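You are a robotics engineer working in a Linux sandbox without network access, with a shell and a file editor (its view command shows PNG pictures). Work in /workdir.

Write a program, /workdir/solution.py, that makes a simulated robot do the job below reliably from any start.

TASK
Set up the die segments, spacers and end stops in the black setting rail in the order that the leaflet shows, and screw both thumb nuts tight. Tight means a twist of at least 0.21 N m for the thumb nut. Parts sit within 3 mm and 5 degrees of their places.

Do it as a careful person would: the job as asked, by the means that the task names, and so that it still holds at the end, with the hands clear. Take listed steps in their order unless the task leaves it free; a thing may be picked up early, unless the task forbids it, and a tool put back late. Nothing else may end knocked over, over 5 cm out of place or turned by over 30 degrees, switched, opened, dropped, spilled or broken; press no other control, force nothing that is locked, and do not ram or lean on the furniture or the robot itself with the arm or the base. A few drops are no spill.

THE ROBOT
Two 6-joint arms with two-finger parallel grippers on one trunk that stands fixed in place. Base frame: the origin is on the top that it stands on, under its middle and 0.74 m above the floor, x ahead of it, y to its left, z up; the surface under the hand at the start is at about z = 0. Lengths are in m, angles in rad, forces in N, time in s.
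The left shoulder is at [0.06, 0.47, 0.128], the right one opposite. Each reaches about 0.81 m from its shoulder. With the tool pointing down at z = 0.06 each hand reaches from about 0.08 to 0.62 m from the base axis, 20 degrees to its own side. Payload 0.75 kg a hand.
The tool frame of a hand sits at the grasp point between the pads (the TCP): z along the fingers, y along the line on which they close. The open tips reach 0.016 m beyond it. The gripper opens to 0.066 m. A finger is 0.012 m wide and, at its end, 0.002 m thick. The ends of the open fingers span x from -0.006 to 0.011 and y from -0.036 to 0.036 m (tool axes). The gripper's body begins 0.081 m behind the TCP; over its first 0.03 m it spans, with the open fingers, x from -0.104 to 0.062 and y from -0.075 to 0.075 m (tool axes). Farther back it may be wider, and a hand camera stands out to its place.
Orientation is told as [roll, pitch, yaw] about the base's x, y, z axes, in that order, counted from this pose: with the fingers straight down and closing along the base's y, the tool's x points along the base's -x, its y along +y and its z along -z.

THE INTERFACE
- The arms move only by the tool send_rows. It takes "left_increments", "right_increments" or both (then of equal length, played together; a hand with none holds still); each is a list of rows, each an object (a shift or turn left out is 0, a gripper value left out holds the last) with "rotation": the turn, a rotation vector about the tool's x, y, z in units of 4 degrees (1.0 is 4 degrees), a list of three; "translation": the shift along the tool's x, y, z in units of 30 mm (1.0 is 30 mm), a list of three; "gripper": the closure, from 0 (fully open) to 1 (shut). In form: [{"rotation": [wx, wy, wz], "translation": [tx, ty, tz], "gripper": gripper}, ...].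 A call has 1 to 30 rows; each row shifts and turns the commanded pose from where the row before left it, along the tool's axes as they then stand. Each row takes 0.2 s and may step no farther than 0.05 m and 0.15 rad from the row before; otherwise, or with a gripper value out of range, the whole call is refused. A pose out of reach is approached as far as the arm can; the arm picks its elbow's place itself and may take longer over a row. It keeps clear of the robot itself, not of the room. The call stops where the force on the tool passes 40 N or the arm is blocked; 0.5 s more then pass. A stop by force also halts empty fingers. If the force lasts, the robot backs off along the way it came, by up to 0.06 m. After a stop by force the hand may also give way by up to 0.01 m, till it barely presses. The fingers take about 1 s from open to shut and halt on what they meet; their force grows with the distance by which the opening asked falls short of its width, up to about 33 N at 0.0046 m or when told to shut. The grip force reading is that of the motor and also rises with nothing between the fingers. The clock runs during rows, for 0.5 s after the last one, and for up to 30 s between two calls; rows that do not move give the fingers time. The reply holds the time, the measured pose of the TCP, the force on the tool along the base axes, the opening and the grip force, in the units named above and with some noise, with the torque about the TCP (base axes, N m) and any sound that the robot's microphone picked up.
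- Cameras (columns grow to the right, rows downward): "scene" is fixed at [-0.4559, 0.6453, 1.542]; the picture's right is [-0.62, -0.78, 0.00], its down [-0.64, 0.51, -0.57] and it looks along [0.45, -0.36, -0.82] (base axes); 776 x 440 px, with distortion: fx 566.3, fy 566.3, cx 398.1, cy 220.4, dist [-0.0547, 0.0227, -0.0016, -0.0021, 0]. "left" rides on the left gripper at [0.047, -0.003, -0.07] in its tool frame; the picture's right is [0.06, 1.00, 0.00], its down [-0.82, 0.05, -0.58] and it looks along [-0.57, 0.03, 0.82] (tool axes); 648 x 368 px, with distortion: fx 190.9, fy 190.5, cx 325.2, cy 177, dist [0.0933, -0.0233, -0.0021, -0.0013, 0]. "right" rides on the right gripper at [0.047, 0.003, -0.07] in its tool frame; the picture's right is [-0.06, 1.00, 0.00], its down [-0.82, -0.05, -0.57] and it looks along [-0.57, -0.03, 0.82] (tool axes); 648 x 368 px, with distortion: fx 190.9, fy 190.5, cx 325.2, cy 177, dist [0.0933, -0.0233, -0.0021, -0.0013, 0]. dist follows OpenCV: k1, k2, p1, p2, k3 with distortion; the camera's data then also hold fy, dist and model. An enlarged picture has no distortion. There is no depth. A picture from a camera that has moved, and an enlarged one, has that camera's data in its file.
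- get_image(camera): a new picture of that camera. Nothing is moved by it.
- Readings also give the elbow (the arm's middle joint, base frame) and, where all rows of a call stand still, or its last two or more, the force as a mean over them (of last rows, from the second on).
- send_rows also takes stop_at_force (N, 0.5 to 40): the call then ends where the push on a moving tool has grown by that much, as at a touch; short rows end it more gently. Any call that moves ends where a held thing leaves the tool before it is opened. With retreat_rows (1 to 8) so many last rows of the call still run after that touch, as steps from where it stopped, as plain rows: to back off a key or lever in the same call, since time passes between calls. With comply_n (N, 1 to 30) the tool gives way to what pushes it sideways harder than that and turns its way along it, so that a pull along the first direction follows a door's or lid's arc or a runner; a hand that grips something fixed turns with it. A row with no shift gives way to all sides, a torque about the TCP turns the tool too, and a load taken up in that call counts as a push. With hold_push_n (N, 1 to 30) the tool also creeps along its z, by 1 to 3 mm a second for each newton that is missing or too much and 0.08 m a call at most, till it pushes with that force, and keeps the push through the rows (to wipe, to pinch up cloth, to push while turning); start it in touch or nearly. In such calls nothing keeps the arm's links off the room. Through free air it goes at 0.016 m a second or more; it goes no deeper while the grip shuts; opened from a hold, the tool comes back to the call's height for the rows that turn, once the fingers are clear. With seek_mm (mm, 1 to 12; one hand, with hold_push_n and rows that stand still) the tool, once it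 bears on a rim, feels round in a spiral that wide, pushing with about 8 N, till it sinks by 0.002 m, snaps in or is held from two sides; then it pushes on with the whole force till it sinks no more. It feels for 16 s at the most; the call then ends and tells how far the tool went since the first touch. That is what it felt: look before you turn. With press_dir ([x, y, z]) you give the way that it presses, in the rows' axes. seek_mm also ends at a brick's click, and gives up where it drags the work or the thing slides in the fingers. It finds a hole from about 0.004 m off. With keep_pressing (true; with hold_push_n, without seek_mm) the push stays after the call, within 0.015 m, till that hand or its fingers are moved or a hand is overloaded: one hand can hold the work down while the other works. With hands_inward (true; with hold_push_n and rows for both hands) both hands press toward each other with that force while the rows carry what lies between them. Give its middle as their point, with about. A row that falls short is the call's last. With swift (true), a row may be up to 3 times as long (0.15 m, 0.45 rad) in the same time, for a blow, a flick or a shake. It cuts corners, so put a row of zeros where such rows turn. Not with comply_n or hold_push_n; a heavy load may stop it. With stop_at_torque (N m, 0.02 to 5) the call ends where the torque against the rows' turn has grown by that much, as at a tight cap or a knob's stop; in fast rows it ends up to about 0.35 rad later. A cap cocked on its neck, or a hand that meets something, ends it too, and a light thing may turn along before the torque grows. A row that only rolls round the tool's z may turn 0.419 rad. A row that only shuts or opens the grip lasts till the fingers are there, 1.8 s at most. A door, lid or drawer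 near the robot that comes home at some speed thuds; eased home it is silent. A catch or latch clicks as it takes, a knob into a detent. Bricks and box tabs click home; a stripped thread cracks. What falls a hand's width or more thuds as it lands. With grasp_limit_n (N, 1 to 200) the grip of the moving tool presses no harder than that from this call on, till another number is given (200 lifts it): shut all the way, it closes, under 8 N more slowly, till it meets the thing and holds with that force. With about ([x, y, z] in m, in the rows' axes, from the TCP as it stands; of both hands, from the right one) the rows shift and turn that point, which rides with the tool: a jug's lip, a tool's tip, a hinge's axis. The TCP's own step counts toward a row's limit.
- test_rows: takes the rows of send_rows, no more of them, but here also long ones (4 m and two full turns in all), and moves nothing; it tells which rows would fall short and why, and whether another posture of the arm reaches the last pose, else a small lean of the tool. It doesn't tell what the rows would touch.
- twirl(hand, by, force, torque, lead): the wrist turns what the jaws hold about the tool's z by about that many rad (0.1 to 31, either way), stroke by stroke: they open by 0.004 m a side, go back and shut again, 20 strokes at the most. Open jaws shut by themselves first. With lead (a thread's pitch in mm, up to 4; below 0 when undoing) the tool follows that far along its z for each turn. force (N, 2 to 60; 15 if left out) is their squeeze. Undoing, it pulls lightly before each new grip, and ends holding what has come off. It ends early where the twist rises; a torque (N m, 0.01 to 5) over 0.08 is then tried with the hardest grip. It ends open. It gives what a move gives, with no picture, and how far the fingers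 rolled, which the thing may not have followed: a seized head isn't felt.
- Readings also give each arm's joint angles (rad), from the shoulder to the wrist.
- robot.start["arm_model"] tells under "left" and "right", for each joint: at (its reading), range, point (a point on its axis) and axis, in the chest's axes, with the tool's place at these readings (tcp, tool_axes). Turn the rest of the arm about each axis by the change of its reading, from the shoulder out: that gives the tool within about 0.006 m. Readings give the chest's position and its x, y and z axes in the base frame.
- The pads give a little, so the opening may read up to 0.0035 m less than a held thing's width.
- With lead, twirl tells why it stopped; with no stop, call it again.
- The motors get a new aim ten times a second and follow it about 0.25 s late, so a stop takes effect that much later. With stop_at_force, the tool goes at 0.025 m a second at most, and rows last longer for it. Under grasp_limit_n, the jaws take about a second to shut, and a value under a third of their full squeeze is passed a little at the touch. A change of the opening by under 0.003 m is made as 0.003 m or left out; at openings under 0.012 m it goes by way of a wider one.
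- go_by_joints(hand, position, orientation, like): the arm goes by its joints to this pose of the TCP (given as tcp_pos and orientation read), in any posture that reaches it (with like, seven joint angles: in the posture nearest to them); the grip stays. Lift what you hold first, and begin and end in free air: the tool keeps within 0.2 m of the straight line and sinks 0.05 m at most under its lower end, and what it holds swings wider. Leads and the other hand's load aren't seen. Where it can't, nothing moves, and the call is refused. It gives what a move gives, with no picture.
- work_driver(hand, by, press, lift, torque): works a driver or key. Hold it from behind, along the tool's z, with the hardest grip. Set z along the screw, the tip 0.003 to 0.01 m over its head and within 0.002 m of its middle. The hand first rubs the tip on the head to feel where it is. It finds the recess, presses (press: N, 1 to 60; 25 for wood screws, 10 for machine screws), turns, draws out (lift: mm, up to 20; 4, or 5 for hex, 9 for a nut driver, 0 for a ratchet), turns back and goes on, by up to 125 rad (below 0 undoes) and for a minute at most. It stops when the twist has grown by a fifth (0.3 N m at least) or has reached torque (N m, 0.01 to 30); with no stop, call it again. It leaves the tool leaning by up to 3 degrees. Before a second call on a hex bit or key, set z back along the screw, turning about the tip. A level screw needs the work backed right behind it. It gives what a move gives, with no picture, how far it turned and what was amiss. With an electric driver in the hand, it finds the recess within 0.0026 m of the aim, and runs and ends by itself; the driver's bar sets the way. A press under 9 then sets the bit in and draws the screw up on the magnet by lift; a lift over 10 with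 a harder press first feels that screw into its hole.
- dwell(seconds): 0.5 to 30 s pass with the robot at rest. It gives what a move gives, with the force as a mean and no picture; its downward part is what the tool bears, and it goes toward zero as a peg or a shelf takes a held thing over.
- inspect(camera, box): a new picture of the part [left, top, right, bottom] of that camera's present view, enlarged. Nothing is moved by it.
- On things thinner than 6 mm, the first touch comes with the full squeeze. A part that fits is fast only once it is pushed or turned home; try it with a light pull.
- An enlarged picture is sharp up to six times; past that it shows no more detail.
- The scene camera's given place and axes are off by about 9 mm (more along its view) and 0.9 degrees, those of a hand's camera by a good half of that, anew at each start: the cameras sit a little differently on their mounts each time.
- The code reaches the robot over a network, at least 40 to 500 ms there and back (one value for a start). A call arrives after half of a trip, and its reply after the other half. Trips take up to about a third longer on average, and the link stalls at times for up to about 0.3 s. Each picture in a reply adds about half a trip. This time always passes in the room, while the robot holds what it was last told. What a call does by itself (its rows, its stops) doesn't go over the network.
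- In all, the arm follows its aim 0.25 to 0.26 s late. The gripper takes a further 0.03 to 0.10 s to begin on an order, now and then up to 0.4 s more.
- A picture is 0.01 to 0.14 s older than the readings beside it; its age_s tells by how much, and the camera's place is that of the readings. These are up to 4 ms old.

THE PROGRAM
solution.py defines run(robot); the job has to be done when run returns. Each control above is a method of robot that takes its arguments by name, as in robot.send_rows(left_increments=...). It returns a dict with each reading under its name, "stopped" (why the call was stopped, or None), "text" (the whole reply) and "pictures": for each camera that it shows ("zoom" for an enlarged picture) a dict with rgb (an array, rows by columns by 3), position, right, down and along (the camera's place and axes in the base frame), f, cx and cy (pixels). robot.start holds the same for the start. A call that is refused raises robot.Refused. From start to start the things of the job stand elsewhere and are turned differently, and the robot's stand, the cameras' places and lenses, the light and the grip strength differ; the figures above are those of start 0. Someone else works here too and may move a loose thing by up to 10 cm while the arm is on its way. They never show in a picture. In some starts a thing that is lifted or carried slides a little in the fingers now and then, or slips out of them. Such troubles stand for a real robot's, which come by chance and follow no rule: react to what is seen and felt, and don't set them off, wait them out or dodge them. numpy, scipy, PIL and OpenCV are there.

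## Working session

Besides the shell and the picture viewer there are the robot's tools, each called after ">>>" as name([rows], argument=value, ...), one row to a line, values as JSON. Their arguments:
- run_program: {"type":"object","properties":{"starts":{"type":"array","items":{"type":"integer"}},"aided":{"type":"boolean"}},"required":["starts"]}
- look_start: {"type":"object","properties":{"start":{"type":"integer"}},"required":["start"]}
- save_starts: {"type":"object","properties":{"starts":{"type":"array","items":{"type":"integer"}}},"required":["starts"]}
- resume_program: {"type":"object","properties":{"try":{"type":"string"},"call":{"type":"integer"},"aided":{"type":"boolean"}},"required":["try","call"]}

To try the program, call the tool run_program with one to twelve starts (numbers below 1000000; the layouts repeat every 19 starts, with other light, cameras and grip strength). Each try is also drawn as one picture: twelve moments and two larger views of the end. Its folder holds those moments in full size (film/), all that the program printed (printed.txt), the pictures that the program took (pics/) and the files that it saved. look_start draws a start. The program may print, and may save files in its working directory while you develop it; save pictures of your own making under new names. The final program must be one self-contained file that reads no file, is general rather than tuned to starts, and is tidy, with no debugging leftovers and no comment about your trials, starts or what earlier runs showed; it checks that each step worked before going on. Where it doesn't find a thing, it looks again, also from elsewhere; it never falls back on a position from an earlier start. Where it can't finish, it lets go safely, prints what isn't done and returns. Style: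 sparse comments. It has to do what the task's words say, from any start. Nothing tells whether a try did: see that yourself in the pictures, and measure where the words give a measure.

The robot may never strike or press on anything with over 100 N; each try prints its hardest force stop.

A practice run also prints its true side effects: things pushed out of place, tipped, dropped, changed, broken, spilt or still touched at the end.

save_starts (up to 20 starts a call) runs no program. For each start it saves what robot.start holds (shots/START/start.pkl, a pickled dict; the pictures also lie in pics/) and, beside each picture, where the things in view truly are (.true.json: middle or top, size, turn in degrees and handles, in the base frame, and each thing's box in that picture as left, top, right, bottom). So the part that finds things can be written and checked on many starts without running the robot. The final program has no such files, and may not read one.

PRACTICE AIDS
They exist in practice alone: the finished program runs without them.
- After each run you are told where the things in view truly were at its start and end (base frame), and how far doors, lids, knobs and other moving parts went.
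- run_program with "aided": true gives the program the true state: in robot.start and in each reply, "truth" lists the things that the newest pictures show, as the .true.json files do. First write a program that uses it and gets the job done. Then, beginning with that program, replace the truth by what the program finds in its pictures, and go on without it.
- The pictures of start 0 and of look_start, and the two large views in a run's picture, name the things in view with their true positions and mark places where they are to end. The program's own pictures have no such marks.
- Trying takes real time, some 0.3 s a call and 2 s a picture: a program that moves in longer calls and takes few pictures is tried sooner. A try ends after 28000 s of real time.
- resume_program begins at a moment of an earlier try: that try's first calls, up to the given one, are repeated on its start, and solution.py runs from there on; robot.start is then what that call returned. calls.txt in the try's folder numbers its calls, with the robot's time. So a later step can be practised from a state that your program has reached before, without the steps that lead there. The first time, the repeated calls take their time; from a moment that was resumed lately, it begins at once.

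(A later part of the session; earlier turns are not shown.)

```bash
cd /workdir && cat w/src/j_job.py
```

```text
# ---------------------------------------------------------------- the job

LEAFLET_ORDER = (("yellow", (40, 15, 25)), ("blue", (25, 40, 15)), ("green", (15, 25, 40)))
SLOT_LEAD, THREAD_LENGTH, STROKE = 5.0, 8.0, 5.4
TWIST_AIMED, TWIST_NEEDED = 0.38, 0.29


class Place:
    def __init__(self, shape, x, z, play):
        self.shape, self.T, self.play = shape, pose((x, 0, z)), play
        self.tight = shape is not NUT

    def error(self, part):
        """The part's offset from this place, and its angle to it."""
        flips = [pose(R=turn(z=yaw)) for yaw in (0, np.pi)]
        angle = np.arccos(min(part.T[2, 2], 1)) if self.shape is NUT else norm(rotvec(part.T @ flips)).min()
        return part.middle - at(self.T, self.shape.middle), angle

    def holds(self, part, play=None):
        offset, angle = self.error(part)
        return part.shape is self.shape and (np.abs(offset) < (play or self.play, 2.5, 2.5)).all() and angle < 4.5 * DEG


def lay_out(order):
    """The places in the rail, in the order in which the leaflet fills them."""
    row = []
    for colour, lengths in order:
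        row += [SPACER] * bool(row) + [DIES[colour, length] for length in lengths]
    places, x = [], 18 - STUD_X
    for shape, gaps in zip(row, np.linspace(0.6, 1.8, len(row))):
        length = np.ptp(shape.bounds[:, 0])
        places.append(Place(shape, x + gaps + length / 2, 13, min(3 - gaps, 2)))
        x += length
    left, right = ([Place(STOP, x, 20, 2.5), Place(NUT, x, 74, 2.5)] for x in (-STUD_X, STUD_X))
    return left + places + right


def holds(arm):
    return abs(arm.opening + 1 - grip_width(arm.held.shape, inv(arm.held.T))) < 3.5


def round_nut(arm, nut, roll):
    """The tool pose that puts the wrist's axis on a nut's."""
    q = arm.cal.joints(pose(nut.T[:3, 3] + 20.5 * EZ, DOWN) @ inv(arm.cal.flange(arm.q)) @ arm.tool)
    return arm.cal.tool(np.r_[q[:5], roll])


def twist_firmly(arm):
    """Turns on in small steps with the full grip; gives the twist that was held over two steps."""
    arm.shut()
    twists, reached = [0.0], 0.0
    while len(twists) < 8 and reached < TWIST_AIMED and twists[-1] > reached - 0.12 and arm.opening > 25:
        arm.roll(0.035)
        twists.append(arm.twist if arm.opening > 25 else 0.0)
        reached = max(reached, np.mean(twists[-2:]))
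    log('  twists', *twists[1:], 'opening', arm.opening)  #D
    return reached


class Job(Bench):
    def __init__(self, robot):
        self.places = lay_out(LEAFLET_ORDER)
        super().__init__(robot, Counter(place.shape for place in self.places))
        self.tried, self.scene = [], np.zeros(3)

    def refit(self, part, views, slack=(3, 3, 0.7, 0.01, 0.01, 0.1)):
        """Measures a part afresh; tells whether it is still about where it was."""
        fit = Fit(part.shape, part.T, views, self.known(part), slack, (4, 2, 1, 0.6))
        log_fit('refit', fit, part, views, self.known(part))  #D
        if fit.support > 0.38 and fit.count > 40:
            part.T = fit.T
            return True
        return False

    def lose(self, part):
        self.parts.remove(part)
        self.scene = part.middle
        raise Failed(f"the {part.shape.name} is not where it was")

    def measure_held(self, arm):
        """Finds how the part sits in the fingers."""
        shape = arm.held.shape
        if not holds(arm):
            raise Failed(f"the {shape.name} is not properly in the fingers")
        guess = Body(shape, arm.tool @ arm.held.T)
        view = arm.photo(guess.middle, 0.85 * shape.radius + 5)
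        tool = arm.cal.tool(view.q)
        guess, pad, fits = Body(shape, tool @ arm.held.T), at(tool, PAD_DEPTH * EZ), []
        for tilt in (0, 0.7, -0.7):
            steps = lattice(spread(-6, 6, 1.5), [0], spread(-7.5, 9, 1.5), [0], tilt + spread(-0.36, 0.36, 0.04), [0])
            moves = tool @ np.array([nudge(np.eye(4), step, PAD_DEPTH * EZ) for step in steps]) @ inv(tool)
            fits += [Fit(shape, T, [view], (), (3, 0.5, 3, 0.02, 0.1, 0.02), (2, 1.2, 0.7, 0.4), pad, tool[:3, :3])
                     for T in [guess.T] + best_poses(guess, moves, [view], 3.0, 3)]
            fit = max(fits, key=lambda fit: fit.support + 0.03 * (fit is fits[0]))
            if fit.support > 0.55:
                break
        log_fit('held', fit, guess, [view], (), tool)  #D
        if fit.support < 0.33:
            raise Failed(f"the {shape.name} is not seen in the fingers")
        arm.held = Body(shape, inv(tool) @ fit.T)

    def opening_for(self, part, grip):
        """The opening that leaves the fingers most room on both sides."""
        width, obstacles = grip_width(part.shape, grip), self.obstacles(part)
        return width + max((24, 18, 14, 10, 7, 5), key=lambda extra: min(
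            clearances(at(part.T @ grip, hand_cloud(width + extra)), obstacles).min(), 0.7 * extra))

    def take_hold(self, arm, part, grip):
        self.scene = part.middle
        self.tried.append(part.T @ grip)
        self.travel(arm, above(arm, backed_off(part.T @ grip, 32)))
        for gone in self.vanished([arm.photo()]):
            self.scene = gone.middle
            raise Failed(f"the {gone.shape.name} was moved")
        arm.open(self.opening_for(part, grip))
        arm.glide(backed_off(part.T @ grip, 32), pace=20)
        if not self.refit(part, [arm.photo(part.middle, part.shape.radius + 4)]):
            self.lose(part)
        tool = part.T @ grip
        arm.settle(backed_off(tool, 28), 16 * EZ, 1.5, 4)
        arm.glide(tool, pace=8)
        miss = arm.settle(tool, PAD_DEPTH * EZ, 1.0, 1.5, 6)
        if norm(miss) > 4:
            raise Failed(f"the fingers did not get round the {part.shape.name}")
        arm.shut()
        log('  gripped', arm.opening, grip_width(part.shape, grip))  #D
        self.parts.remove(part)
        arm.held = Body(part.shape, inv(grip))
        if not holds(arm):
            arm.open(self.opening_for(part, grip))
            arm.held = None
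            raise Failed(f"the fingers missed the {part.shape.name}")
        arm.friction.forget(0.006)

    def release(self, arm):
        """Opens the fingers where the part stands; gives the part."""
        part = Body(arm.held.shape, arm.tool @ arm.held.T)
        arm.open(self.opening_for(part, inv(arm.held.T)))
        arm.held = None
        arm.friction.forget(0.006)
        self.parts.append(part)
        return part

    def step_back(self, arm, part):
        """Draws the hand off a part and checks how it stands."""
        arm.glide(backed_off(arm.tool, 32))
        if not self.refit(part, [arm.photo(part.middle, part.shape.radius + 4)], (3, 3, 1, 0.03, 0.03, 0.1)):
            self.lose(part)

    def carry(self, arm, route):
        """Takes the held part to just over its destination, planning anew if it slides in the fingers."""
        self.rise(arm)
        self.measure_held(arm)
        for _ in range(3):
            T, home = route.destination(arm)
            log('  to', T[:3, 3], T[:3, 2], home)  #D
            gate = pose(SLOT_LEAD * (home and arm.held.shape not in (STOP, NUT)) * EX) @ T
            gate[2, 3] = {STOP: STUD_TOP + 10, NUT: STUD_TOP + 14}.get(arm.held.shape, 86) if home else T[2, 3] + 16
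            self.scene, seat = T[:3, 3], arm.held.T
            self.travel(arm, above(arm, gate @ inv(seat)))
            arm.glide(gate @ inv(seat), pace=16)
            self.measure_held(arm)
            if norm(apart(inv(arm.held.T), inv(seat)) / (3, 3, 3, 0.09, 0.09, 0.09)) < 1:
                break
        self.steer(arm, gate, 1.5 if home else 3, 4)
        return T, home

    def steer(self, arm, T, across, height, tries=8, free=True):
        return arm.settle(T @ inv(arm.held.T), arm.held.T[:3, 3], across, height, tries, free)

    def set_down(self, arm, T):
        self.steer(arm, pose(4 * EZ) @ T, 3, 1.5)
        for depth in (1.5, 3, 4.5):
            arm.glide(pose(-depth * EZ) @ T @ inv(arm.held.T), pace=3, free=False)
            if (arm.tool @ arm.held.T - T)[2, 3] < 0.3:
                break
        log('  set down', apart(arm.tool @ arm.held.T, T) / [1, 1, 1, DEG, DEG, DEG])  #D
        part = self.release(arm)
        part.T = pose((part.middle - at(T, part.shape.middle)) * (1, 1, 0)) @ T
        self.step_back(arm, part)

    def enter(self, arm, mouth):
        """Dips the held part into an opening, sliding it lightly over the rim; tells whether it went in."""
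        self.steer(arm, pose(3 * EZ) @ mouth, 0.6 if arm.held.shape in (STOP, NUT) else 1.1, 1.8)
        aim = np.array([0, 0, -2.0])
        for probe in [(0, 0, 0)] * 4 + circle(1.0, 0, 6):
            arm.glide(pose(aim) @ mouth @ inv(arm.held.T), pace=2, free=False)
            offset = (arm.tool @ arm.held.T - mouth)[:3, 3]
            log('    dip', offset, aim, arm.force)  #D
            if offset[2] < -4 or norm(offset[:2]) > 4.5:
                return norm(offset[:2]) < 4.5
            aim = np.r_[np.clip(aim + 0.6 * (probe - offset), -3, 3)[:2], offset[2] - 4]
        return False

    def slide_home(self, arm, home):
        """Slides the held part along the slot to its place and lets go."""
        lead = 0.0
        for attempt in range(6):
            arm.glide(pose(lead * EX) @ home @ inv(arm.held.T), pace=4, free=False)
            miss = (home - arm.tool @ arm.held.T)[:3, 3]
            log('    settle', miss, lead)  #D
            if abs(miss[0]) < 0.7 and (miss[2] > -1.5 or attempt):
                break
            lead = np.clip(lead + 0.4 * miss[0], -3, 3)
        part = self.release(arm)
        part.T = pose(-miss[0] * EX) @ home
        self.step_back(arm, part)
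        log('  PLACED', part.shape.name, part.middle - at(home, part.shape.middle))  #D

    def insert(self, arm, home):
        """Lowers the held part into the rail's slot or over a stud."""
        shape = arm.held.shape
        on_stud = shape in (STOP, NUT)
        mouth = pose((STUD_TOP - home[2, 3] - FOOT_HEIGHT * (shape is STOP)) * EZ if on_stud else (SLOT_LEAD, 0, 15)) @ home
        for _ in range(4):
            arm.glide(pose(6 * EZ) @ mouth @ inv(arm.held.T))
            if self.enter(arm, mouth):
                break
            arm.glide(pose(12 * EZ) @ mouth @ inv(arm.held.T))
            self.measure_held(arm)
        else:
            raise Failed(f"the {shape.name} does not go in")
        if not on_stud:
            arm.glide(pose((3, 0, 1)) @ home @ inv(arm.held.T), pace=6, free=False)
            return self.slide_home(arm, home)
        rest = pose(THREAD_LENGTH * (shape is NUT) * EZ) @ home
        miss = self.steer(arm, pose(-EZ) @ rest, 3, 2.5, 4, False)
        if norm(miss[:2]) > 6 or (mouth - arm.tool @ arm.held.T)[2, 3] < 6:
            raise Failed(f"the {shape.name} is not on its stud")
        part = self.release(arm)
        part.T = rest
        self.step_back(arm, part)
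        log('  PLACED', shape.name, part.T[:3, 3] - rest[:3, 3])  #D

    def nut_height(self, arm, nut):
        view = arm.photo(nut.middle, 24)
        T = best_poses(nut, np.array([pose(z * EZ) for z in spread(-6, 6, 0.5)]), [view], 3.0)[0]
        fit = Fit(NUT, T, [view], (), (1, 1, 3, 0.02, 0.02, 0.01), (2, 1, 0.5))
        log_fit('nut', fit, nut, [view], ())  #D
        if fit.support < 0.45:
            self.lose(nut)
        return fit.T[2, 3]

    def surround(self, arm, nut, roll, across):
        """Centres the open fingers on a nut that is on its stud, and measures its height."""
        arm.open(44)
        arm.roll(roll - arm.q[5])
        axis = (inv(arm.tool) @ arm.cal.flange(arm.q))[:3, 3]
        if norm(arm.settle(round_nut(arm, nut, roll), axis, across, 1.6)) > 4:
            raise Failed("the fingers did not get round the thumb nut")
        nut.T = pose((*nut.T[:2, 3], self.nut_height(arm, nut)))

    def tighten(self, place, nut):
        """Runs a nut down its stud with a light grip, then twists it tight with a firm one."""
        self.scene, nut.T = nut.middle, pose((place.T[0, 3], 0, nut.T[2, 3]))
        arm = self.nearest_arm(nut)
        self.travel(arm, above(arm, round_nut(arm, nut, -STROKE / 2)))
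        for _ in range(16):
            self.surround(arm, nut, -STROKE / 2, 1.3)
            left = nut.T[2, 3] - place.T[2, 3]
            squeeze, pace = (14, 0.4) if left > 2.2 else (22, 0.19)
            arm.shut(squeeze)
            stopped = arm.roll(STROKE, pace, stop_at_torque=0.15)
            log('  stroke', left, stopped, arm.q[5], arm.twist, arm.opening)  #D
            twists = [0.0]
            while left < (2.5 if stopped else 0.5) and len(twists) < 6 and max(twists) < TWIST_AIMED:
                self.surround(arm, nut, arm.q[5] - np.pi * (arm.q[5] > 1), 0.8)
                twists.append(twist_firmly(arm))
            if max(twists) > TWIST_NEEDED:
                place.tight = True
                arm.open(44)
                return self.step_back(arm, nut)
        raise Failed("the thumb nut does not come tight")

    def worth_trying(self, arm, opening, tool, *onward):
        attempts = sum(norm(apart(tool, old) / (8, 8, 8, 0.3, 0.3, 0.3)) < 1 for old in self.tried)
        return attempts < 2 and arm.allows([above(arm, tool), tool, *onward], opening)

    def choose_grip(self, part, route):
        for arm, grip in itertools.islice(route.pickings(part.T), 40):
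            if self.worth_trying(arm, self.opening_for(part, grip), part.T @ grip):
                log('  picking', *DEV['pick'])  #D
                return arm, grip
        return None

    def move(self, part, place, due=True):
        """Takes a part one step on, to its place or to a spot for regripping; tells whether it could be gripped."""
        route = Route(self.arms, part.shape, place.T, self.obstacles(part), due)
        choice = self.choose_grip(part, route)
        if not choice:
            return False
        arm, grip = choice
        self.take_hold(arm, part, grip)
        if part.shape not in (STOP, NUT) and place.holds(part, 12) and abs(grip[1, 1]) > 0.9:
            arm.held.T = inv(arm.tool) @ part.T
            self.slide_home(arm, pose(-place.error(part)[0][0] * EX) @ part.T)
        else:
            T, home = self.carry(arm, route)
            (self.insert if home else self.set_down)(arm, T)
        return True

    def clear_round(self, part, place):
        """Sets aside a later part that keeps the fingers from this one; tells whether there was one."""
        for later in self.unfinished()[1:]:
            for other in self.loose_parts(later):
                if other is not part and norm(other.middle - part.middle) < 90:
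                    rest = [body for body in self.obstacles(part) if body is not other]
                    if self.choose_grip(part, Route(self.arms, part.shape, place.T, rest)):
                        log('  CLEAR', other.shape.name)  #D
                        if self.move(other, later, due=False):
                            return True
        return False

    def push_free(self, part):
        """Pushes a part that cannot be gripped towards free room."""
        arm, self.scene = self.nearest_arm(part), part.middle
        for tool, way in pushes(arm, part, self.obstacles(part)):
            if self.worth_trying(arm, 8, tool, pose(way) @ tool):
                break
        else:
            raise Failed(f"the {part.shape.name} cannot be reached")
        log('  PUSH', arm.side, tool[:3, 3], tool[:3, 2], way)  #D
        self.tried.append(tool)
        self.travel(arm, above(arm, tool))
        arm.open(8)
        arm.glide(pose(20 * EZ) @ tool)
        arm.settle(pose(18 * EZ) @ tool, 16 * EZ, 1.5, 2)
        arm.glide(tool, pose(way) @ tool, pace=4, free=False)
        self.parts.remove(part)
        self.look_again()

    def fill(self, place):
        part = min(self.loose_parts(place), key=lambda part: (norm(place.error(part)[0]) > 25, part.middle[0]))
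        log('FILL', place.shape.name, place.T[:3, 3], 'from', part.middle, 'up', part.T[:3, 2])  #D
        offset, angle = place.error(part)
        if part.shape is NUT and norm(offset[:2]) < 3 and offset[2] < THREAD_LENGTH + 3 and angle < 0.3:
            self.tighten(place, part)
        elif not (self.move(part, place) or self.clear_round(part, place)):
            self.push_free(part)

    def empty_hands(self):
        """Puts down on the table whatever is still held after a mishap."""
        for arm in self.arms:
            arm.friction = Friction()
            if arm.held and arm.opening > 6:
                self.rise(arm)
                spot = min(free_spots(self.arms, self.obstacles()), key=lambda spot: abs(norm(spot - arm.base) - 380))
                tool = arm.tool
                tool = arm.eased(pose(spot + 60 * EZ, tool[:3, :3]))
                self.travel(arm, above(arm, tool))
                points = at(tool, np.r_[hand_cloud(FULL_OPENING), at(arm.held.T, arm.held.shape.cloud)])
                arm.glide(pose((2 - points[:, 2].min()) * EZ) @ tool, pace=6, free=False)
            if arm.held:
                arm.held, self.scene = None, arm.tool[:3, 3]
                arm.open()
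            self.rise(arm)

    def look_again(self):
        self.search(self.look_round(np.r_[self.scene[:2], 30]))
        if self.missing():
            self.search(self.survey())

    def audit(self):
        """Measures all that stands in the rail afresh."""
        views = [view for x in (-125, -42, 42, 125) for view in self.look_round(np.array([x, 0, 55.0]), 1)]
        for part in [part for part in self.parts if any(place.holds(part) for place in self.places)]:
            if not self.refit(part, views[1::2], (2, 1, 1, 0.03, 0.03, 0.03)):
                self.lose(part)
        log('  AUDIT', np.array([min((place.error(part)[0][0] for part in self.parts if part.shape is place.shape), key=abs) for place in self.places]))  #D

    def unfinished(self):
        return [place for place in self.places if not (place.tight and any(map(place.holds, self.parts)))]

    def loose_parts(self, place):
        return [part for part in self.parts if part.shape is place.shape
                and not any(other.holds(part, 12) for other in self.places if other is not place)]

    def work(self):
        """Fills the places in turn until an audit finds all in order, or no more headway is made."""
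        troubled, fewest, patience = False, np.inf, 1
        while patience > 0:
            checkpoint(self)  #D
            if len(self.unfinished()) < fewest:
                fewest, patience, self.tried = len(self.unfinished()), 25, []
            patience -= 1
            try:
                if troubled:
                    self.empty_hands()
                    self.look_again()
                    troubled = False
                elif not self.unfinished():
                    self.audit()
                    if not self.unfinished():
                        return
                elif self.loose_parts(self.unfinished()[0]):
                    self.fill(self.unfinished()[0])
                else:
                    self.search(self.survey())
                    patience -= 8
            except Failed as trouble:
                log('TROUBLE', trouble)  #D
                print(f"Looking again: {trouble}")
                troubled = True
        raise Failed("no more headway is made")

    def wind_up(self):
        self.empty_hands()
        for arm in self.arms:
            self.park(arm)


def succeeds(step, attempts):
    for _ in range(attempts):
        try:
            step()
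            return True
        except Failed as trouble:
            log('TROUBLE', trouble)  #D
            print(f"Broken off: {trouble}")
    return False


def run(robot):
    cv2.setNumThreads(1)
    job = Job(robot)
    if succeeds(job.explore, 3):
        succeeds(job.work, 1)
        succeeds(job.wind_up, 3)
    for place in job.unfinished():
        print(f"Not done: item {job.places.index(place) + 1} of {len(job.places)}, the {place.shape.name}")
    if not job.unfinished():
        print("All parts are in their places and both thumb nuts are tight.")
```

```bash
cd /workdir && cat w/src/e_arm.py w/src/g_cal.py
```

```text
# ---------------------------------------------------------------- the arms

UPPER_ARM, FOREARM, HAND = np.array([59.55, 0, 300]), 300.0, 199.7
DOWN = np.diag([-1.0, 1, -1])
JOINT_LOW = np.array([-2.0, -1.5, 0.52, -1.5, 0.3, -2.85])
JOINT_HIGH = np.array([2.0, 1.18, 2.9, 1.5, 2.12, 2.85])
FULL_OPENING = 66.0
UPPER_LINK = Shape("upper arm").box((-30, 30), (-45, 45), (0, 300)).box((-30, 90), (-45, 45), (260, 335))
LOWER_LINK = Shape("forearm").box((-30, 30), (-40, 40), (0, 320))
PALM = Shape("palm").box((-40, 40), (-78, 78), (-125, -60)).box((-108, 35), (-35, 35), (-220, -100))
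HAND_BOUNDS = Shape("hand").box((-106, 68), (-78, 78), (-220, -78)).box((0, 68), (-28, 28), (-80, -56))


def chain(q):
    """Frames of the upper arm, forearm and flange, from the shoulder."""
    upper = pose(R=rot(q[0] * EZ) @ rot(q[1] * EY))
    lower = upper @ pose(UPPER_ARM, rot(q[2] * EY))
    wrist = lower @ pose(FOREARM * EZ, rot(q[3] * EZ) @ rot(q[4] * EY) @ rot(q[5] * EZ))
    return upper, lower, wrist @ pose(HAND * EZ)


def unchain(T):
    """Joint angles for flange poses; out of reach, the elbow comes out straight."""
    wrist = T[..., :3, 3] - HAND * T[..., :3, 2]
    upper, span = norm(UPPER_ARM), norm(wrist)
    heading, lean = np.arctan2(wrist[..., 1], wrist[..., 0]), np.arccos(wrist[..., 2] / span)
    back, ahead = np.arccos(np.clip([(upper ** 2 + span ** 2 - FOREARM ** 2) / (2 * upper * span),
                                     (FOREARM ** 2 + span ** 2 - upper ** 2) / (2 * FOREARM * span)], -1, 1))
    shoulder = lean - back - np.arctan2(UPPER_ARM[0], UPPER_ARM[2])
    M = Rotation.from_euler("ZY", np.stack([heading, lean + ahead], -1)).inv().as_matrix() @ T[..., :3, :3]
    return np.stack([heading, shoulder, lean + ahead - shoulder, np.arctan2(M[..., 1, 2], M[..., 0, 2]),
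                     np.arccos(np.clip(M[..., 2, 2], -1, 1)), np.arctan2(M[..., 2, 1], -M[..., 2, 0])], -1)


def arc(start, goal, pace=40.0, detour=(0, 0, 0)):
    """Joint angles on a way round the arm's base that does not wind up the wrist."""
    ends = []
    for q in (start, goal):
        T = pose(R=rot(-q[0] * EZ)) @ chain(q)[2]
        ends.append(np.r_[T[:3, 3], T[:3, 2], q[0], q[5]])

    def between(share):
        state = ends[0] + share * (ends[1] - ends[0])
        z = unit(state[3:6])
        x = unit(np.cross(EY, z))
        place = state[:3] + np.multiply(detour, 1 - (2 * share - 1) ** 4)
        q = unchain(pose(R=rot(state[6] * EZ)) @ pose(place, np.c_[x, np.cross(z, x), z]))
        return np.r_[q[:5], state[7]]

    knots = [chain(between(share))[2] for share in np.linspace(0, 1, 21)]
    steps = np.array([apart(b, a) for a, b in zip(knots, knots[1:])])
    rows = np.r_[0, np.maximum(norm(steps[:, :3]) / pace, norm(steps[:, 3:]) / 0.125).cumsum() + 1e-6]
    speeds = np.r_[0.4, np.ones(int(rows[-1])), 0.5, 0.15]
    shares = np.interp(speeds.cumsum() / speeds.sum(), rows / rows[-1], np.linspace(0, 1, 21))
    return [between(share) for share in shares]


def row(start, step):
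    shift, spin = step.reshape(2, 3) @ start[:3, :3]
    return {"translation": (shift / 30).tolist(), "rotation": (spin / (4 * DEG)).tolist()}


class Calibration:
    """Where an arm truly is: base pose, joint offsets, wrist sag, camera mount and fingers."""

    SLACK = np.r_[[40] * 3, 0.007, 0.007, 0.1, 0.01, 0.007, 0.007, 0.05, 0.05, 0.02,
                  [6] * 3, [0.01] * 3, 0.002, 0.002, [0.5] * 3]

    def __init__(self, base, mount):
        self.base0, self.mount0 = base, mount
        self.camera_in_tool = mount
        self.sightings = []
        self._adopt(np.zeros(len(self.SLACK)))

    def _adopt(self, x):
        self.x = x
        self.base = nudge(self.base0, x[:6], self.base0[:3, 3])
        self.mount = nudge(self.mount0, x[12:18], self.mount0[:3, 3])

    def rebase(self, base):
        self.base0 = base
        self._adopt(self.x)

    def _bend(self, q):
        slope = q[1] + q[2]
        roll = np.sin(slope) * np.sin(q[3]) * np.sin(q[4])
        pitch = np.sin(slope) * np.cos(q[3]) * np.cos(q[4]) + np.cos(slope) * np.sin(q[4])
        return self.x[6:12] + (0, 0, 0, self.x[18] * roll, self.x[19] * pitch, 0)

    def _stretch(self, upper, lower):
        return pose(self.x[20] * upper[:3, 2] + self.x[21] * lower[:3, 2] + self.x[22] * upper[:3, 1])

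    def flange(self, q):
        upper, lower, flange = chain(q + self._bend(q))
        return self.base @ self._stretch(upper, lower) @ flange

    def camera(self, q):
        return self.flange(q) @ self.mount

    def tool(self, q):
        return self.camera(q) @ inv(self.camera_in_tool)

    def joints(self, tool):
        flange = inv(self.base) @ tool @ self.camera_in_tool @ inv(self.mount)
        q = unchain(inv(self._stretch(*chain(unchain(flange))[:2])) @ flange)
        return q - self._bend(q - self.x[6:12])

    def add(self, view, fit):
        floor = np.diag([0.25 ** 2] * 3 + [0.001 ** 2] * 3)
        covariance = np.linalg.inv(fit.information + 1e-6 * np.eye(6)) + floor
        self.sightings.append((view.q, inv(fit.T) @ view.T, np.linalg.cholesky(np.linalg.inv(covariance)).T))

    def solve(self):
        qs, seen, weights = map(np.array, zip(*self.sightings))

        def misses(scaled):
            self._adopt(scaled * self.SLACK)
            cameras = np.array([self.camera(q) for q in qs])
            turns = rotvec(cameras[:, :3, :3] @ seen[:, :3, :3].transpose(0, 2, 1))
            errors = (weights @ np.c_[cameras[:, :3, 3] - seen[:, :3, 3], turns][..., None])[..., 0]
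            return np.r_[(errors / (1 + (errors ** 2).sum(1, keepdims=True) / 25) ** 0.25).ravel(), scaled]

        best = least_squares(misses, self.x / self.SLACK, method="lm", ftol=1e-4).x
        return norm(misses(best)[:-len(best)].reshape(-1, 6))


class Friction:
    """Learns by how much each joint's command has to lead it, either way."""

    def __init__(self):
        self.trim = np.zeros((6, 2))
        self.doubt = np.tile(np.diag([0.004 ** 2, 0.003 ** 2]), (6, 1, 1))

    def lead(self, q, way):
        load = max(5.1 * np.sin(q[1] + 0.2) + 3.5 * np.sin(q[1] + q[2]), 0)
        middle = np.array([0, 0.002 - 0.0018 * load, 0, 0, 0, 0]) + self.trim[:, 0]
        half = np.array([0.0025, 0.006 + 0.0018 * load, 0.01, 0.004, 0.004, 0.003]) + self.trim[:, 1]
        return middle + way * np.maximum(half, 0.001)

    def forget(self, middle, half=0.0):
        self.doubt = self.doubt + np.diag([middle ** 2, half ** 2])

    def learn(self, way, shortfall):
        for j in np.flatnonzero(np.abs(way) > 0.9):
            terms = np.array([1, way[j]])
            gain = self.doubt[j] @ terms / (terms @ self.doubt[j] @ terms + 0.0025 ** 2)
            self.trim[j] = np.clip(self.trim[j] + gain * shortfall[j], (-0.035, -0.012), (0.035, 0.015))
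            self.doubt[j] -= np.outer(gain, terms @ self.doubt[j])


class Arm:
    def __init__(self, robot, side):
        self.robot, self.side = robot, side
        self.sign = 1 if side == "left" else -1
        start = robot.start
        self.shoulder = pose(1000 * np.add(start["chest position"], start["arm_model"][side]["point"][1]))
        self.other = self.park = self.held = None
        self.friction = Friction()
        self.note(start)
        self.command = self.read
        view = View(start["pictures"][side])
        self.lens = start["pictures"][side]
        self.table = view.warm_colour(lattice(spread(100, 450, 10), spread(-500, 500, 10), [0]))
        self.cal = Calibration(self.shoulder, inv(self.read) @ view.read)

    def note(self, reply):
        side = self.side
        if side + "_tcp_pos" in reply:
            self.read = pose(1000 * np.array(reply[side + "_tcp_pos"]), turn(*reply[side + "_orientation"]) @ DOWN)
            self.q = unchain(inv(self.shoulder) @ self.read)
            self.opening = 1000 * reply[side + "_gripper_width"]
            self.force = np.array(reply[side + "_wrist_force"])  #D
            self.twist = -self.read[:3, 2] @ reply[side + "_moment"]

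    def call(self, control, **arguments):
        try:
            reply = getattr(self.robot, control)(**arguments)
        except self.robot.Refused as refusal:
            self.command = self.read
            raise Failed(f"{control} was refused: {refusal}") from None
        self.note(reply)
        self.other.note(reply)
        log_call(self, control, arguments, reply)  #D
        return reply

    @property
    def tool(self):
        return self.cal.tool(self.q)

    @property
    def base(self):
        return self.cal.base[:3, 3]

    def at_base(self, shape):
        return Body(shape, pose(self.base * (1, 1, 0)))

    def strain(self, tools):
        """How awkward the tool poses are for the arm; infinite where it would be at a limit."""
        cal = self.cal
        q = unchain(inv(cal.base) @ tools @ cal.camera_in_tool @ inv(cal.mount)) - cal.x[6:12]
        cost = 2.5 * np.maximum(1 - q[..., 2], 0) + 2 * np.maximum(0.6 - q[..., 4], 0) + 0.4 * np.abs(q[..., 3])
        return np.where(((q > JOINT_LOW) & (q < JOINT_HIGH)).all(-1), cost + 0.02 * q[..., 5] ** 2, np.inf)

    def eased(self, tool):
        """The tool pose, leaning outward as far as the arm needs to reach it."""
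        axis = unit(np.cross(tool[:3, 3] - self.base, EZ))
        while (q := self.cal.joints(tool))[2] < 0.65 or q[4] > 2.1 and tool[2, 2] < -0.5:
            tool = nudge(tool, np.r_[np.cross(axis, EZ), 0.02 * axis * (tool[2, 2] < -0.5)], tool[:3, 3])
        return tool

    def bodies(self):
        upper, lower, _ = chain(self.q)
        return [Body(UPPER_LINK, self.cal.base @ upper), Body(LOWER_LINK, self.cal.base @ lower),
                Body(PALM, self.tool), Body(make_fingers(round(self.opening)), self.tool, 3)]

    def send(self, rows, **options):
        """Plays rows; tells whether the torque stopped them. After a stop they count from the measured pose."""
        for i in range(0, len(rows), 30):
            reply = self.call("send_rows", **{self.side + "_increments": rows[i:i + 30]}, **options)
            stopped = reply["stopped"] or ("out of reach" if "out of reach" in reply["text"] else None)
            if stopped:
                self.command = self.read
                self.friction.trim[:, 0] = 0
                self.friction.forget(0.006)
                if "stop_at_torque" in options and "torque" in stopped:
                    return True
                raise Failed(f"the {self.side} arm: {stopped}")
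        return False

    def play(self, commands, rest=0, opening=None, **options):
        """Sends the arm through these joint angles."""
        rows = []
        for q in commands:
            goal = self.shoulder @ chain(q)[2]
            step = apart(goal, self.command)
            count = int(max(norm(step[:3]) / 48, norm(step[3:]) / 0.145)) + 1
            for _ in range(count):
                rows.append(row(self.command, step / count))
                self.command = nudge(self.command, step / count, self.command[:3, 3])
            self.command = goal
        if opening is not None:
            rows = rows or [{}]
            rows[0]["gripper"] = float(np.clip(1 - opening / FULL_OPENING, 0, 1))
        self.send(rows + [{"translation": [0, 0, 0]}] * rest, **options)

    def allows(self, tools, opening):
        """Whether the robot would let the hand through these poses, and a little nearer to its base."""
        inward = (self.base - np.array(tools)[:, :3, 3]) * (1, 1, 0)
        if norm(inward).min() > 190:
            return True
        if abs(self.opening - opening) > 3:
            self.open(opening)
        goals = [self.cal.joints(pose(5 * unit(way)) @ tool) for way, tool in zip(inward, tools)]
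        path = [self.command] + [self.shoulder @ chain(q)[2] for q in arc(self.q, goals[0])[::4] + goals]
        rows = [row(start, apart(end, start)) for start, end in zip(path, path[1:])]
        return "would fall short" not in self.call("test_rows", **{self.side + "_increments": rows})["text"]

    def open(self, opening=FULL_OPENING):
        self.play([], opening=opening)

    def shut(self, force=200):
        self.play([], 1, opening=0, grasp_limit_n=force)

    def roll(self, angle, pace=0.4, **options):
        count = int(abs(angle) / pace) + 1
        self.command = self.command @ pose(R=turn(z=angle))
        return self.send([{"rotation": [0, 0, float(angle / count / (4 * DEG))]}] * count, **options)

    def follow(self, path, rest=0, free=True, **options):
        """Moves along joint goals, leading each joint by its friction."""
        commands, last = [], self.q
        for q in path:
            way = np.clip((q - last) / 0.0015, -1, 1)
            commands.append(q + self.friction.lead(q, way))
            last = q
        travelled = min(np.abs(last - self.q).max(), 1)
        self.friction.forget(0.0007 + 0.003 * travelled, 0.0005 + 0.002 * travelled)
        self.play(commands, rest, **options)
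        if free:
            self.friction.learn(way, last - self.q)

    def swing(self, goal, detour=(0, 0, 0)):
        if self.held:
            self.follow(arc(self.q, goal, 28, detour), 1)
        else:
            self.follow(arc(self.q, goal, 40, detour), 1, opening=FULL_OPENING)

    def glide(self, *tools, pace=12.0, free=True):
        """Moves the tool in straight lines."""
        path = []
        for start, end in zip((self.tool, *tools), tools):
            step = apart(end, start)
            count = int(max(norm(step[:3]) / pace, norm(step[3:]) / 0.08)) + 1
            path += [self.cal.joints(nudge(start, step * (i + 1) / count, start[:3, 3])) for i in range(count)]
        self.follow(path, int(len(path) > 1), free)

    def settle(self, tool, point, across, height, tries=8, free=True):
        """Corrects until a point that rides with the tool is where the pose puts it; gives the miss."""
        for attempt in range(tries + 1):
            now = self.tool
            miss = at(tool, point) - at(now, point)
            log('    settle', miss, rotvec(tool @ inv(now)) / DEG, (self.cal.joints(tool) - self.q) * 1000, self.force)  #D
            near = max(norm(miss[:2]) / across, abs(miss[2]) / height) < 1 + 0.1 * attempt
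            if attempt == tries or near and norm(rotvec(tool @ inv(now))) < 1.2 * DEG:
                return miss
            self.glide(tool, free=free)

    def photo(self, target=None, radius=50.0):
        """A picture of the hand's camera, enlarged round the target if there is one."""
        if target is None:
            view = View(self.call("get_image", camera=self.side)["pictures"][self.side])
            self.table = view.table_colour(self.table)
        else:
            lens = self.lens
            local = at(inv(self.cal.camera(self.q)), target + radius * sphere(30))
            flat = np.clip(local[:, :2] / np.maximum(local[:, 2:], 10), (-1.5, -1), (1.5, 1))
            flat *= 1 + np.polyval([lens["dist"][1], lens["dist"][0], 0], (flat ** 2).sum(1))[:, None]
            uv, size = flat * lens["f"] + (lens["cx"], lens["cy"]), np.array(lens["rgb"].shape[1::-1])
            low = np.clip(uv.min(0), 0, size - 40)
            box = [int(v) for v in (*low, *np.clip(uv.max(0), low + 40, size))]
            view = View(self.call("inspect", camera=self.side, box=box)["pictures"]["zoom"])
        view.q = unchain(inv(self.shoulder) @ view.read @ inv(self.cal.mount0))
        view.table = self.table
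        self.register(view)
        log_view(self, view)  #D
        return view

    def register(self, view):
        view.T = self.cal.camera(view.q)
        view.screens = [Body(make_fingers(round(self.opening)), self.cal.tool(view.q), 1.0),
                        Body(UPPER_LINK, self.cal.base @ chain(view.q)[0]), *self.other.bodies()]

    def find_fingers(self, views):
        """Measures where the camera sits relative to the open fingers."""
        fingers = make_fingers(FULL_OPENING)
        for view in views:
            view.T, view.screens = self.cal.mount0, []
        shifts = np.array([pose(p) for p in lattice(*[spread(-16, 16, 1.6)] * 2, spread(-15, 15, 3))])
        guesses = best_poses(Body(fingers, pose(4 * EX)), shifts, views, 3.0, 3)
        fit = max((Fit(fingers, T, views, (), [10] * 3 + [0.01] * 3, (3, 1.5, 0.7, 0.4)) for T in guesses),
                  key=lambda fit: fit.support)
        self.cal.camera_in_tool = inv(fit.T) @ self.cal.mount0
        return fit.support


# ---------------------------------------------------------------- calibration

# Hand poses of the left arm, in the robot's axes: x from the rail, y, z, and roll, pitch, yaw in degrees.
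SURVEY = [(-60, 70, 190, -10, -25, -10), (-10, 110, 180, -15, 10, -100), (-150, 90, 180, 0, 15, -70),
          (-130, 230, 150, 10, -20, 15), (20, 230, 190, 0, -15, 40), (-110, 330, 200, -15, 10, 50),
          (-20, 300, 140, 10, 20, -110), (50, 380, 200, 15, 10, -150), (40, 520, 180, -10, -15, -95),
          (-80, 500, 220, 0, 0, -25)]
PARK = (-40, 590, 230, 0, 0, -10)


def station(arm, rail_x, x, y, z, roll, pitch, yaw):
    """Joint angles for a pose given for the left arm in the robot's axes, mirrored for the right."""
    s = arm.sign
    T = pose((max(rail_x + x, 170), s * y, z), turn(s * roll * DEG, pitch * DEG, s * yaw * DEG) @ DOWN)
    while (q := unchain(inv(arm.shoulder) @ T))[2] < 0.6:
        T = pose(10 * unit(arm.shoulder[:3, 3] - T[:3, 3]) * (1, 1, 0)) @ T
    return q


def finger_photo(arm):
    return arm.photo(at(arm.tool, (0, 0, 12)), 30)


def find_rail(arm):
    """Puts the arm's base roughly into the rail's frame; gives the views that it took of the fingers."""
    finger_views = []
    for x, y in ((280, 190), (220, 240), (340, 240), (260, 320)):
        arm.swing(station(arm, 0, x, y, 285, 0, 0, 0))
        finger_views.append(finger_photo(arm))
        arm.find_fingers(finger_views)
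        view = arm.photo()
        view.screens = view.screens[:1]
        fit = max((fit_fixture(view, T, 0.04) for T in fixture_guesses(view)), key=lambda fit: fit.support)
        if fit.support > 0.4 and fit.count > 300:
            heading = np.arctan2(fit.T[1, 0], fit.T[0, 0])
            level = turn(z=heading)
            rail = pose((view.eye - level @ at(inv(fit.T), view.eye)) * (1, 1, 0), level)
            arm.cal.rebase(inv(rail) @ arm.shoulder)
            arm.register(view)
            view.screens = view.screens[:1]
            arm.cal.add(view, fit_fixture(view, inv(rail) @ fit.T, 0.012))
            arm.cal.solve()
            return view, finger_views
    raise Failed("the setting rail was not found")


def calibrate(arm):
    """Looks over the arm's half of the table, refining its calibration; gives the views."""
    view, finger_views = find_rail(arm)
    views = [view]
    for number, place in enumerate(SURVEY):
        arm.swing(station(arm, (arm.shoulder @ inv(arm.cal.base))[0, 3], *place))
        views.append(arm.photo())
        views[-1].screens = views[-1].screens[:2]
        fit = fit_fixture(views[-1], np.eye(4), 0.06 if len(arm.cal.sightings) < 4 else 0.024)
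        if fit.support > 0.35 and fit.count > 150:
            arm.cal.add(views[-1], fit)
            arm.cal.solve()
        if number in (2, 5):
            finger_views.append(finger_photo(arm))
    if arm.find_fingers(finger_views) < 0.4 or (arm.cal.solve() < 8).sum() < 6:
        raise Failed(f"the {arm.side} arm could not be calibrated")
    arm.park = station(arm, (arm.shoulder @ inv(arm.cal.base))[0, 3], *PARK)
    arm.swing(arm.park)
    return views
```

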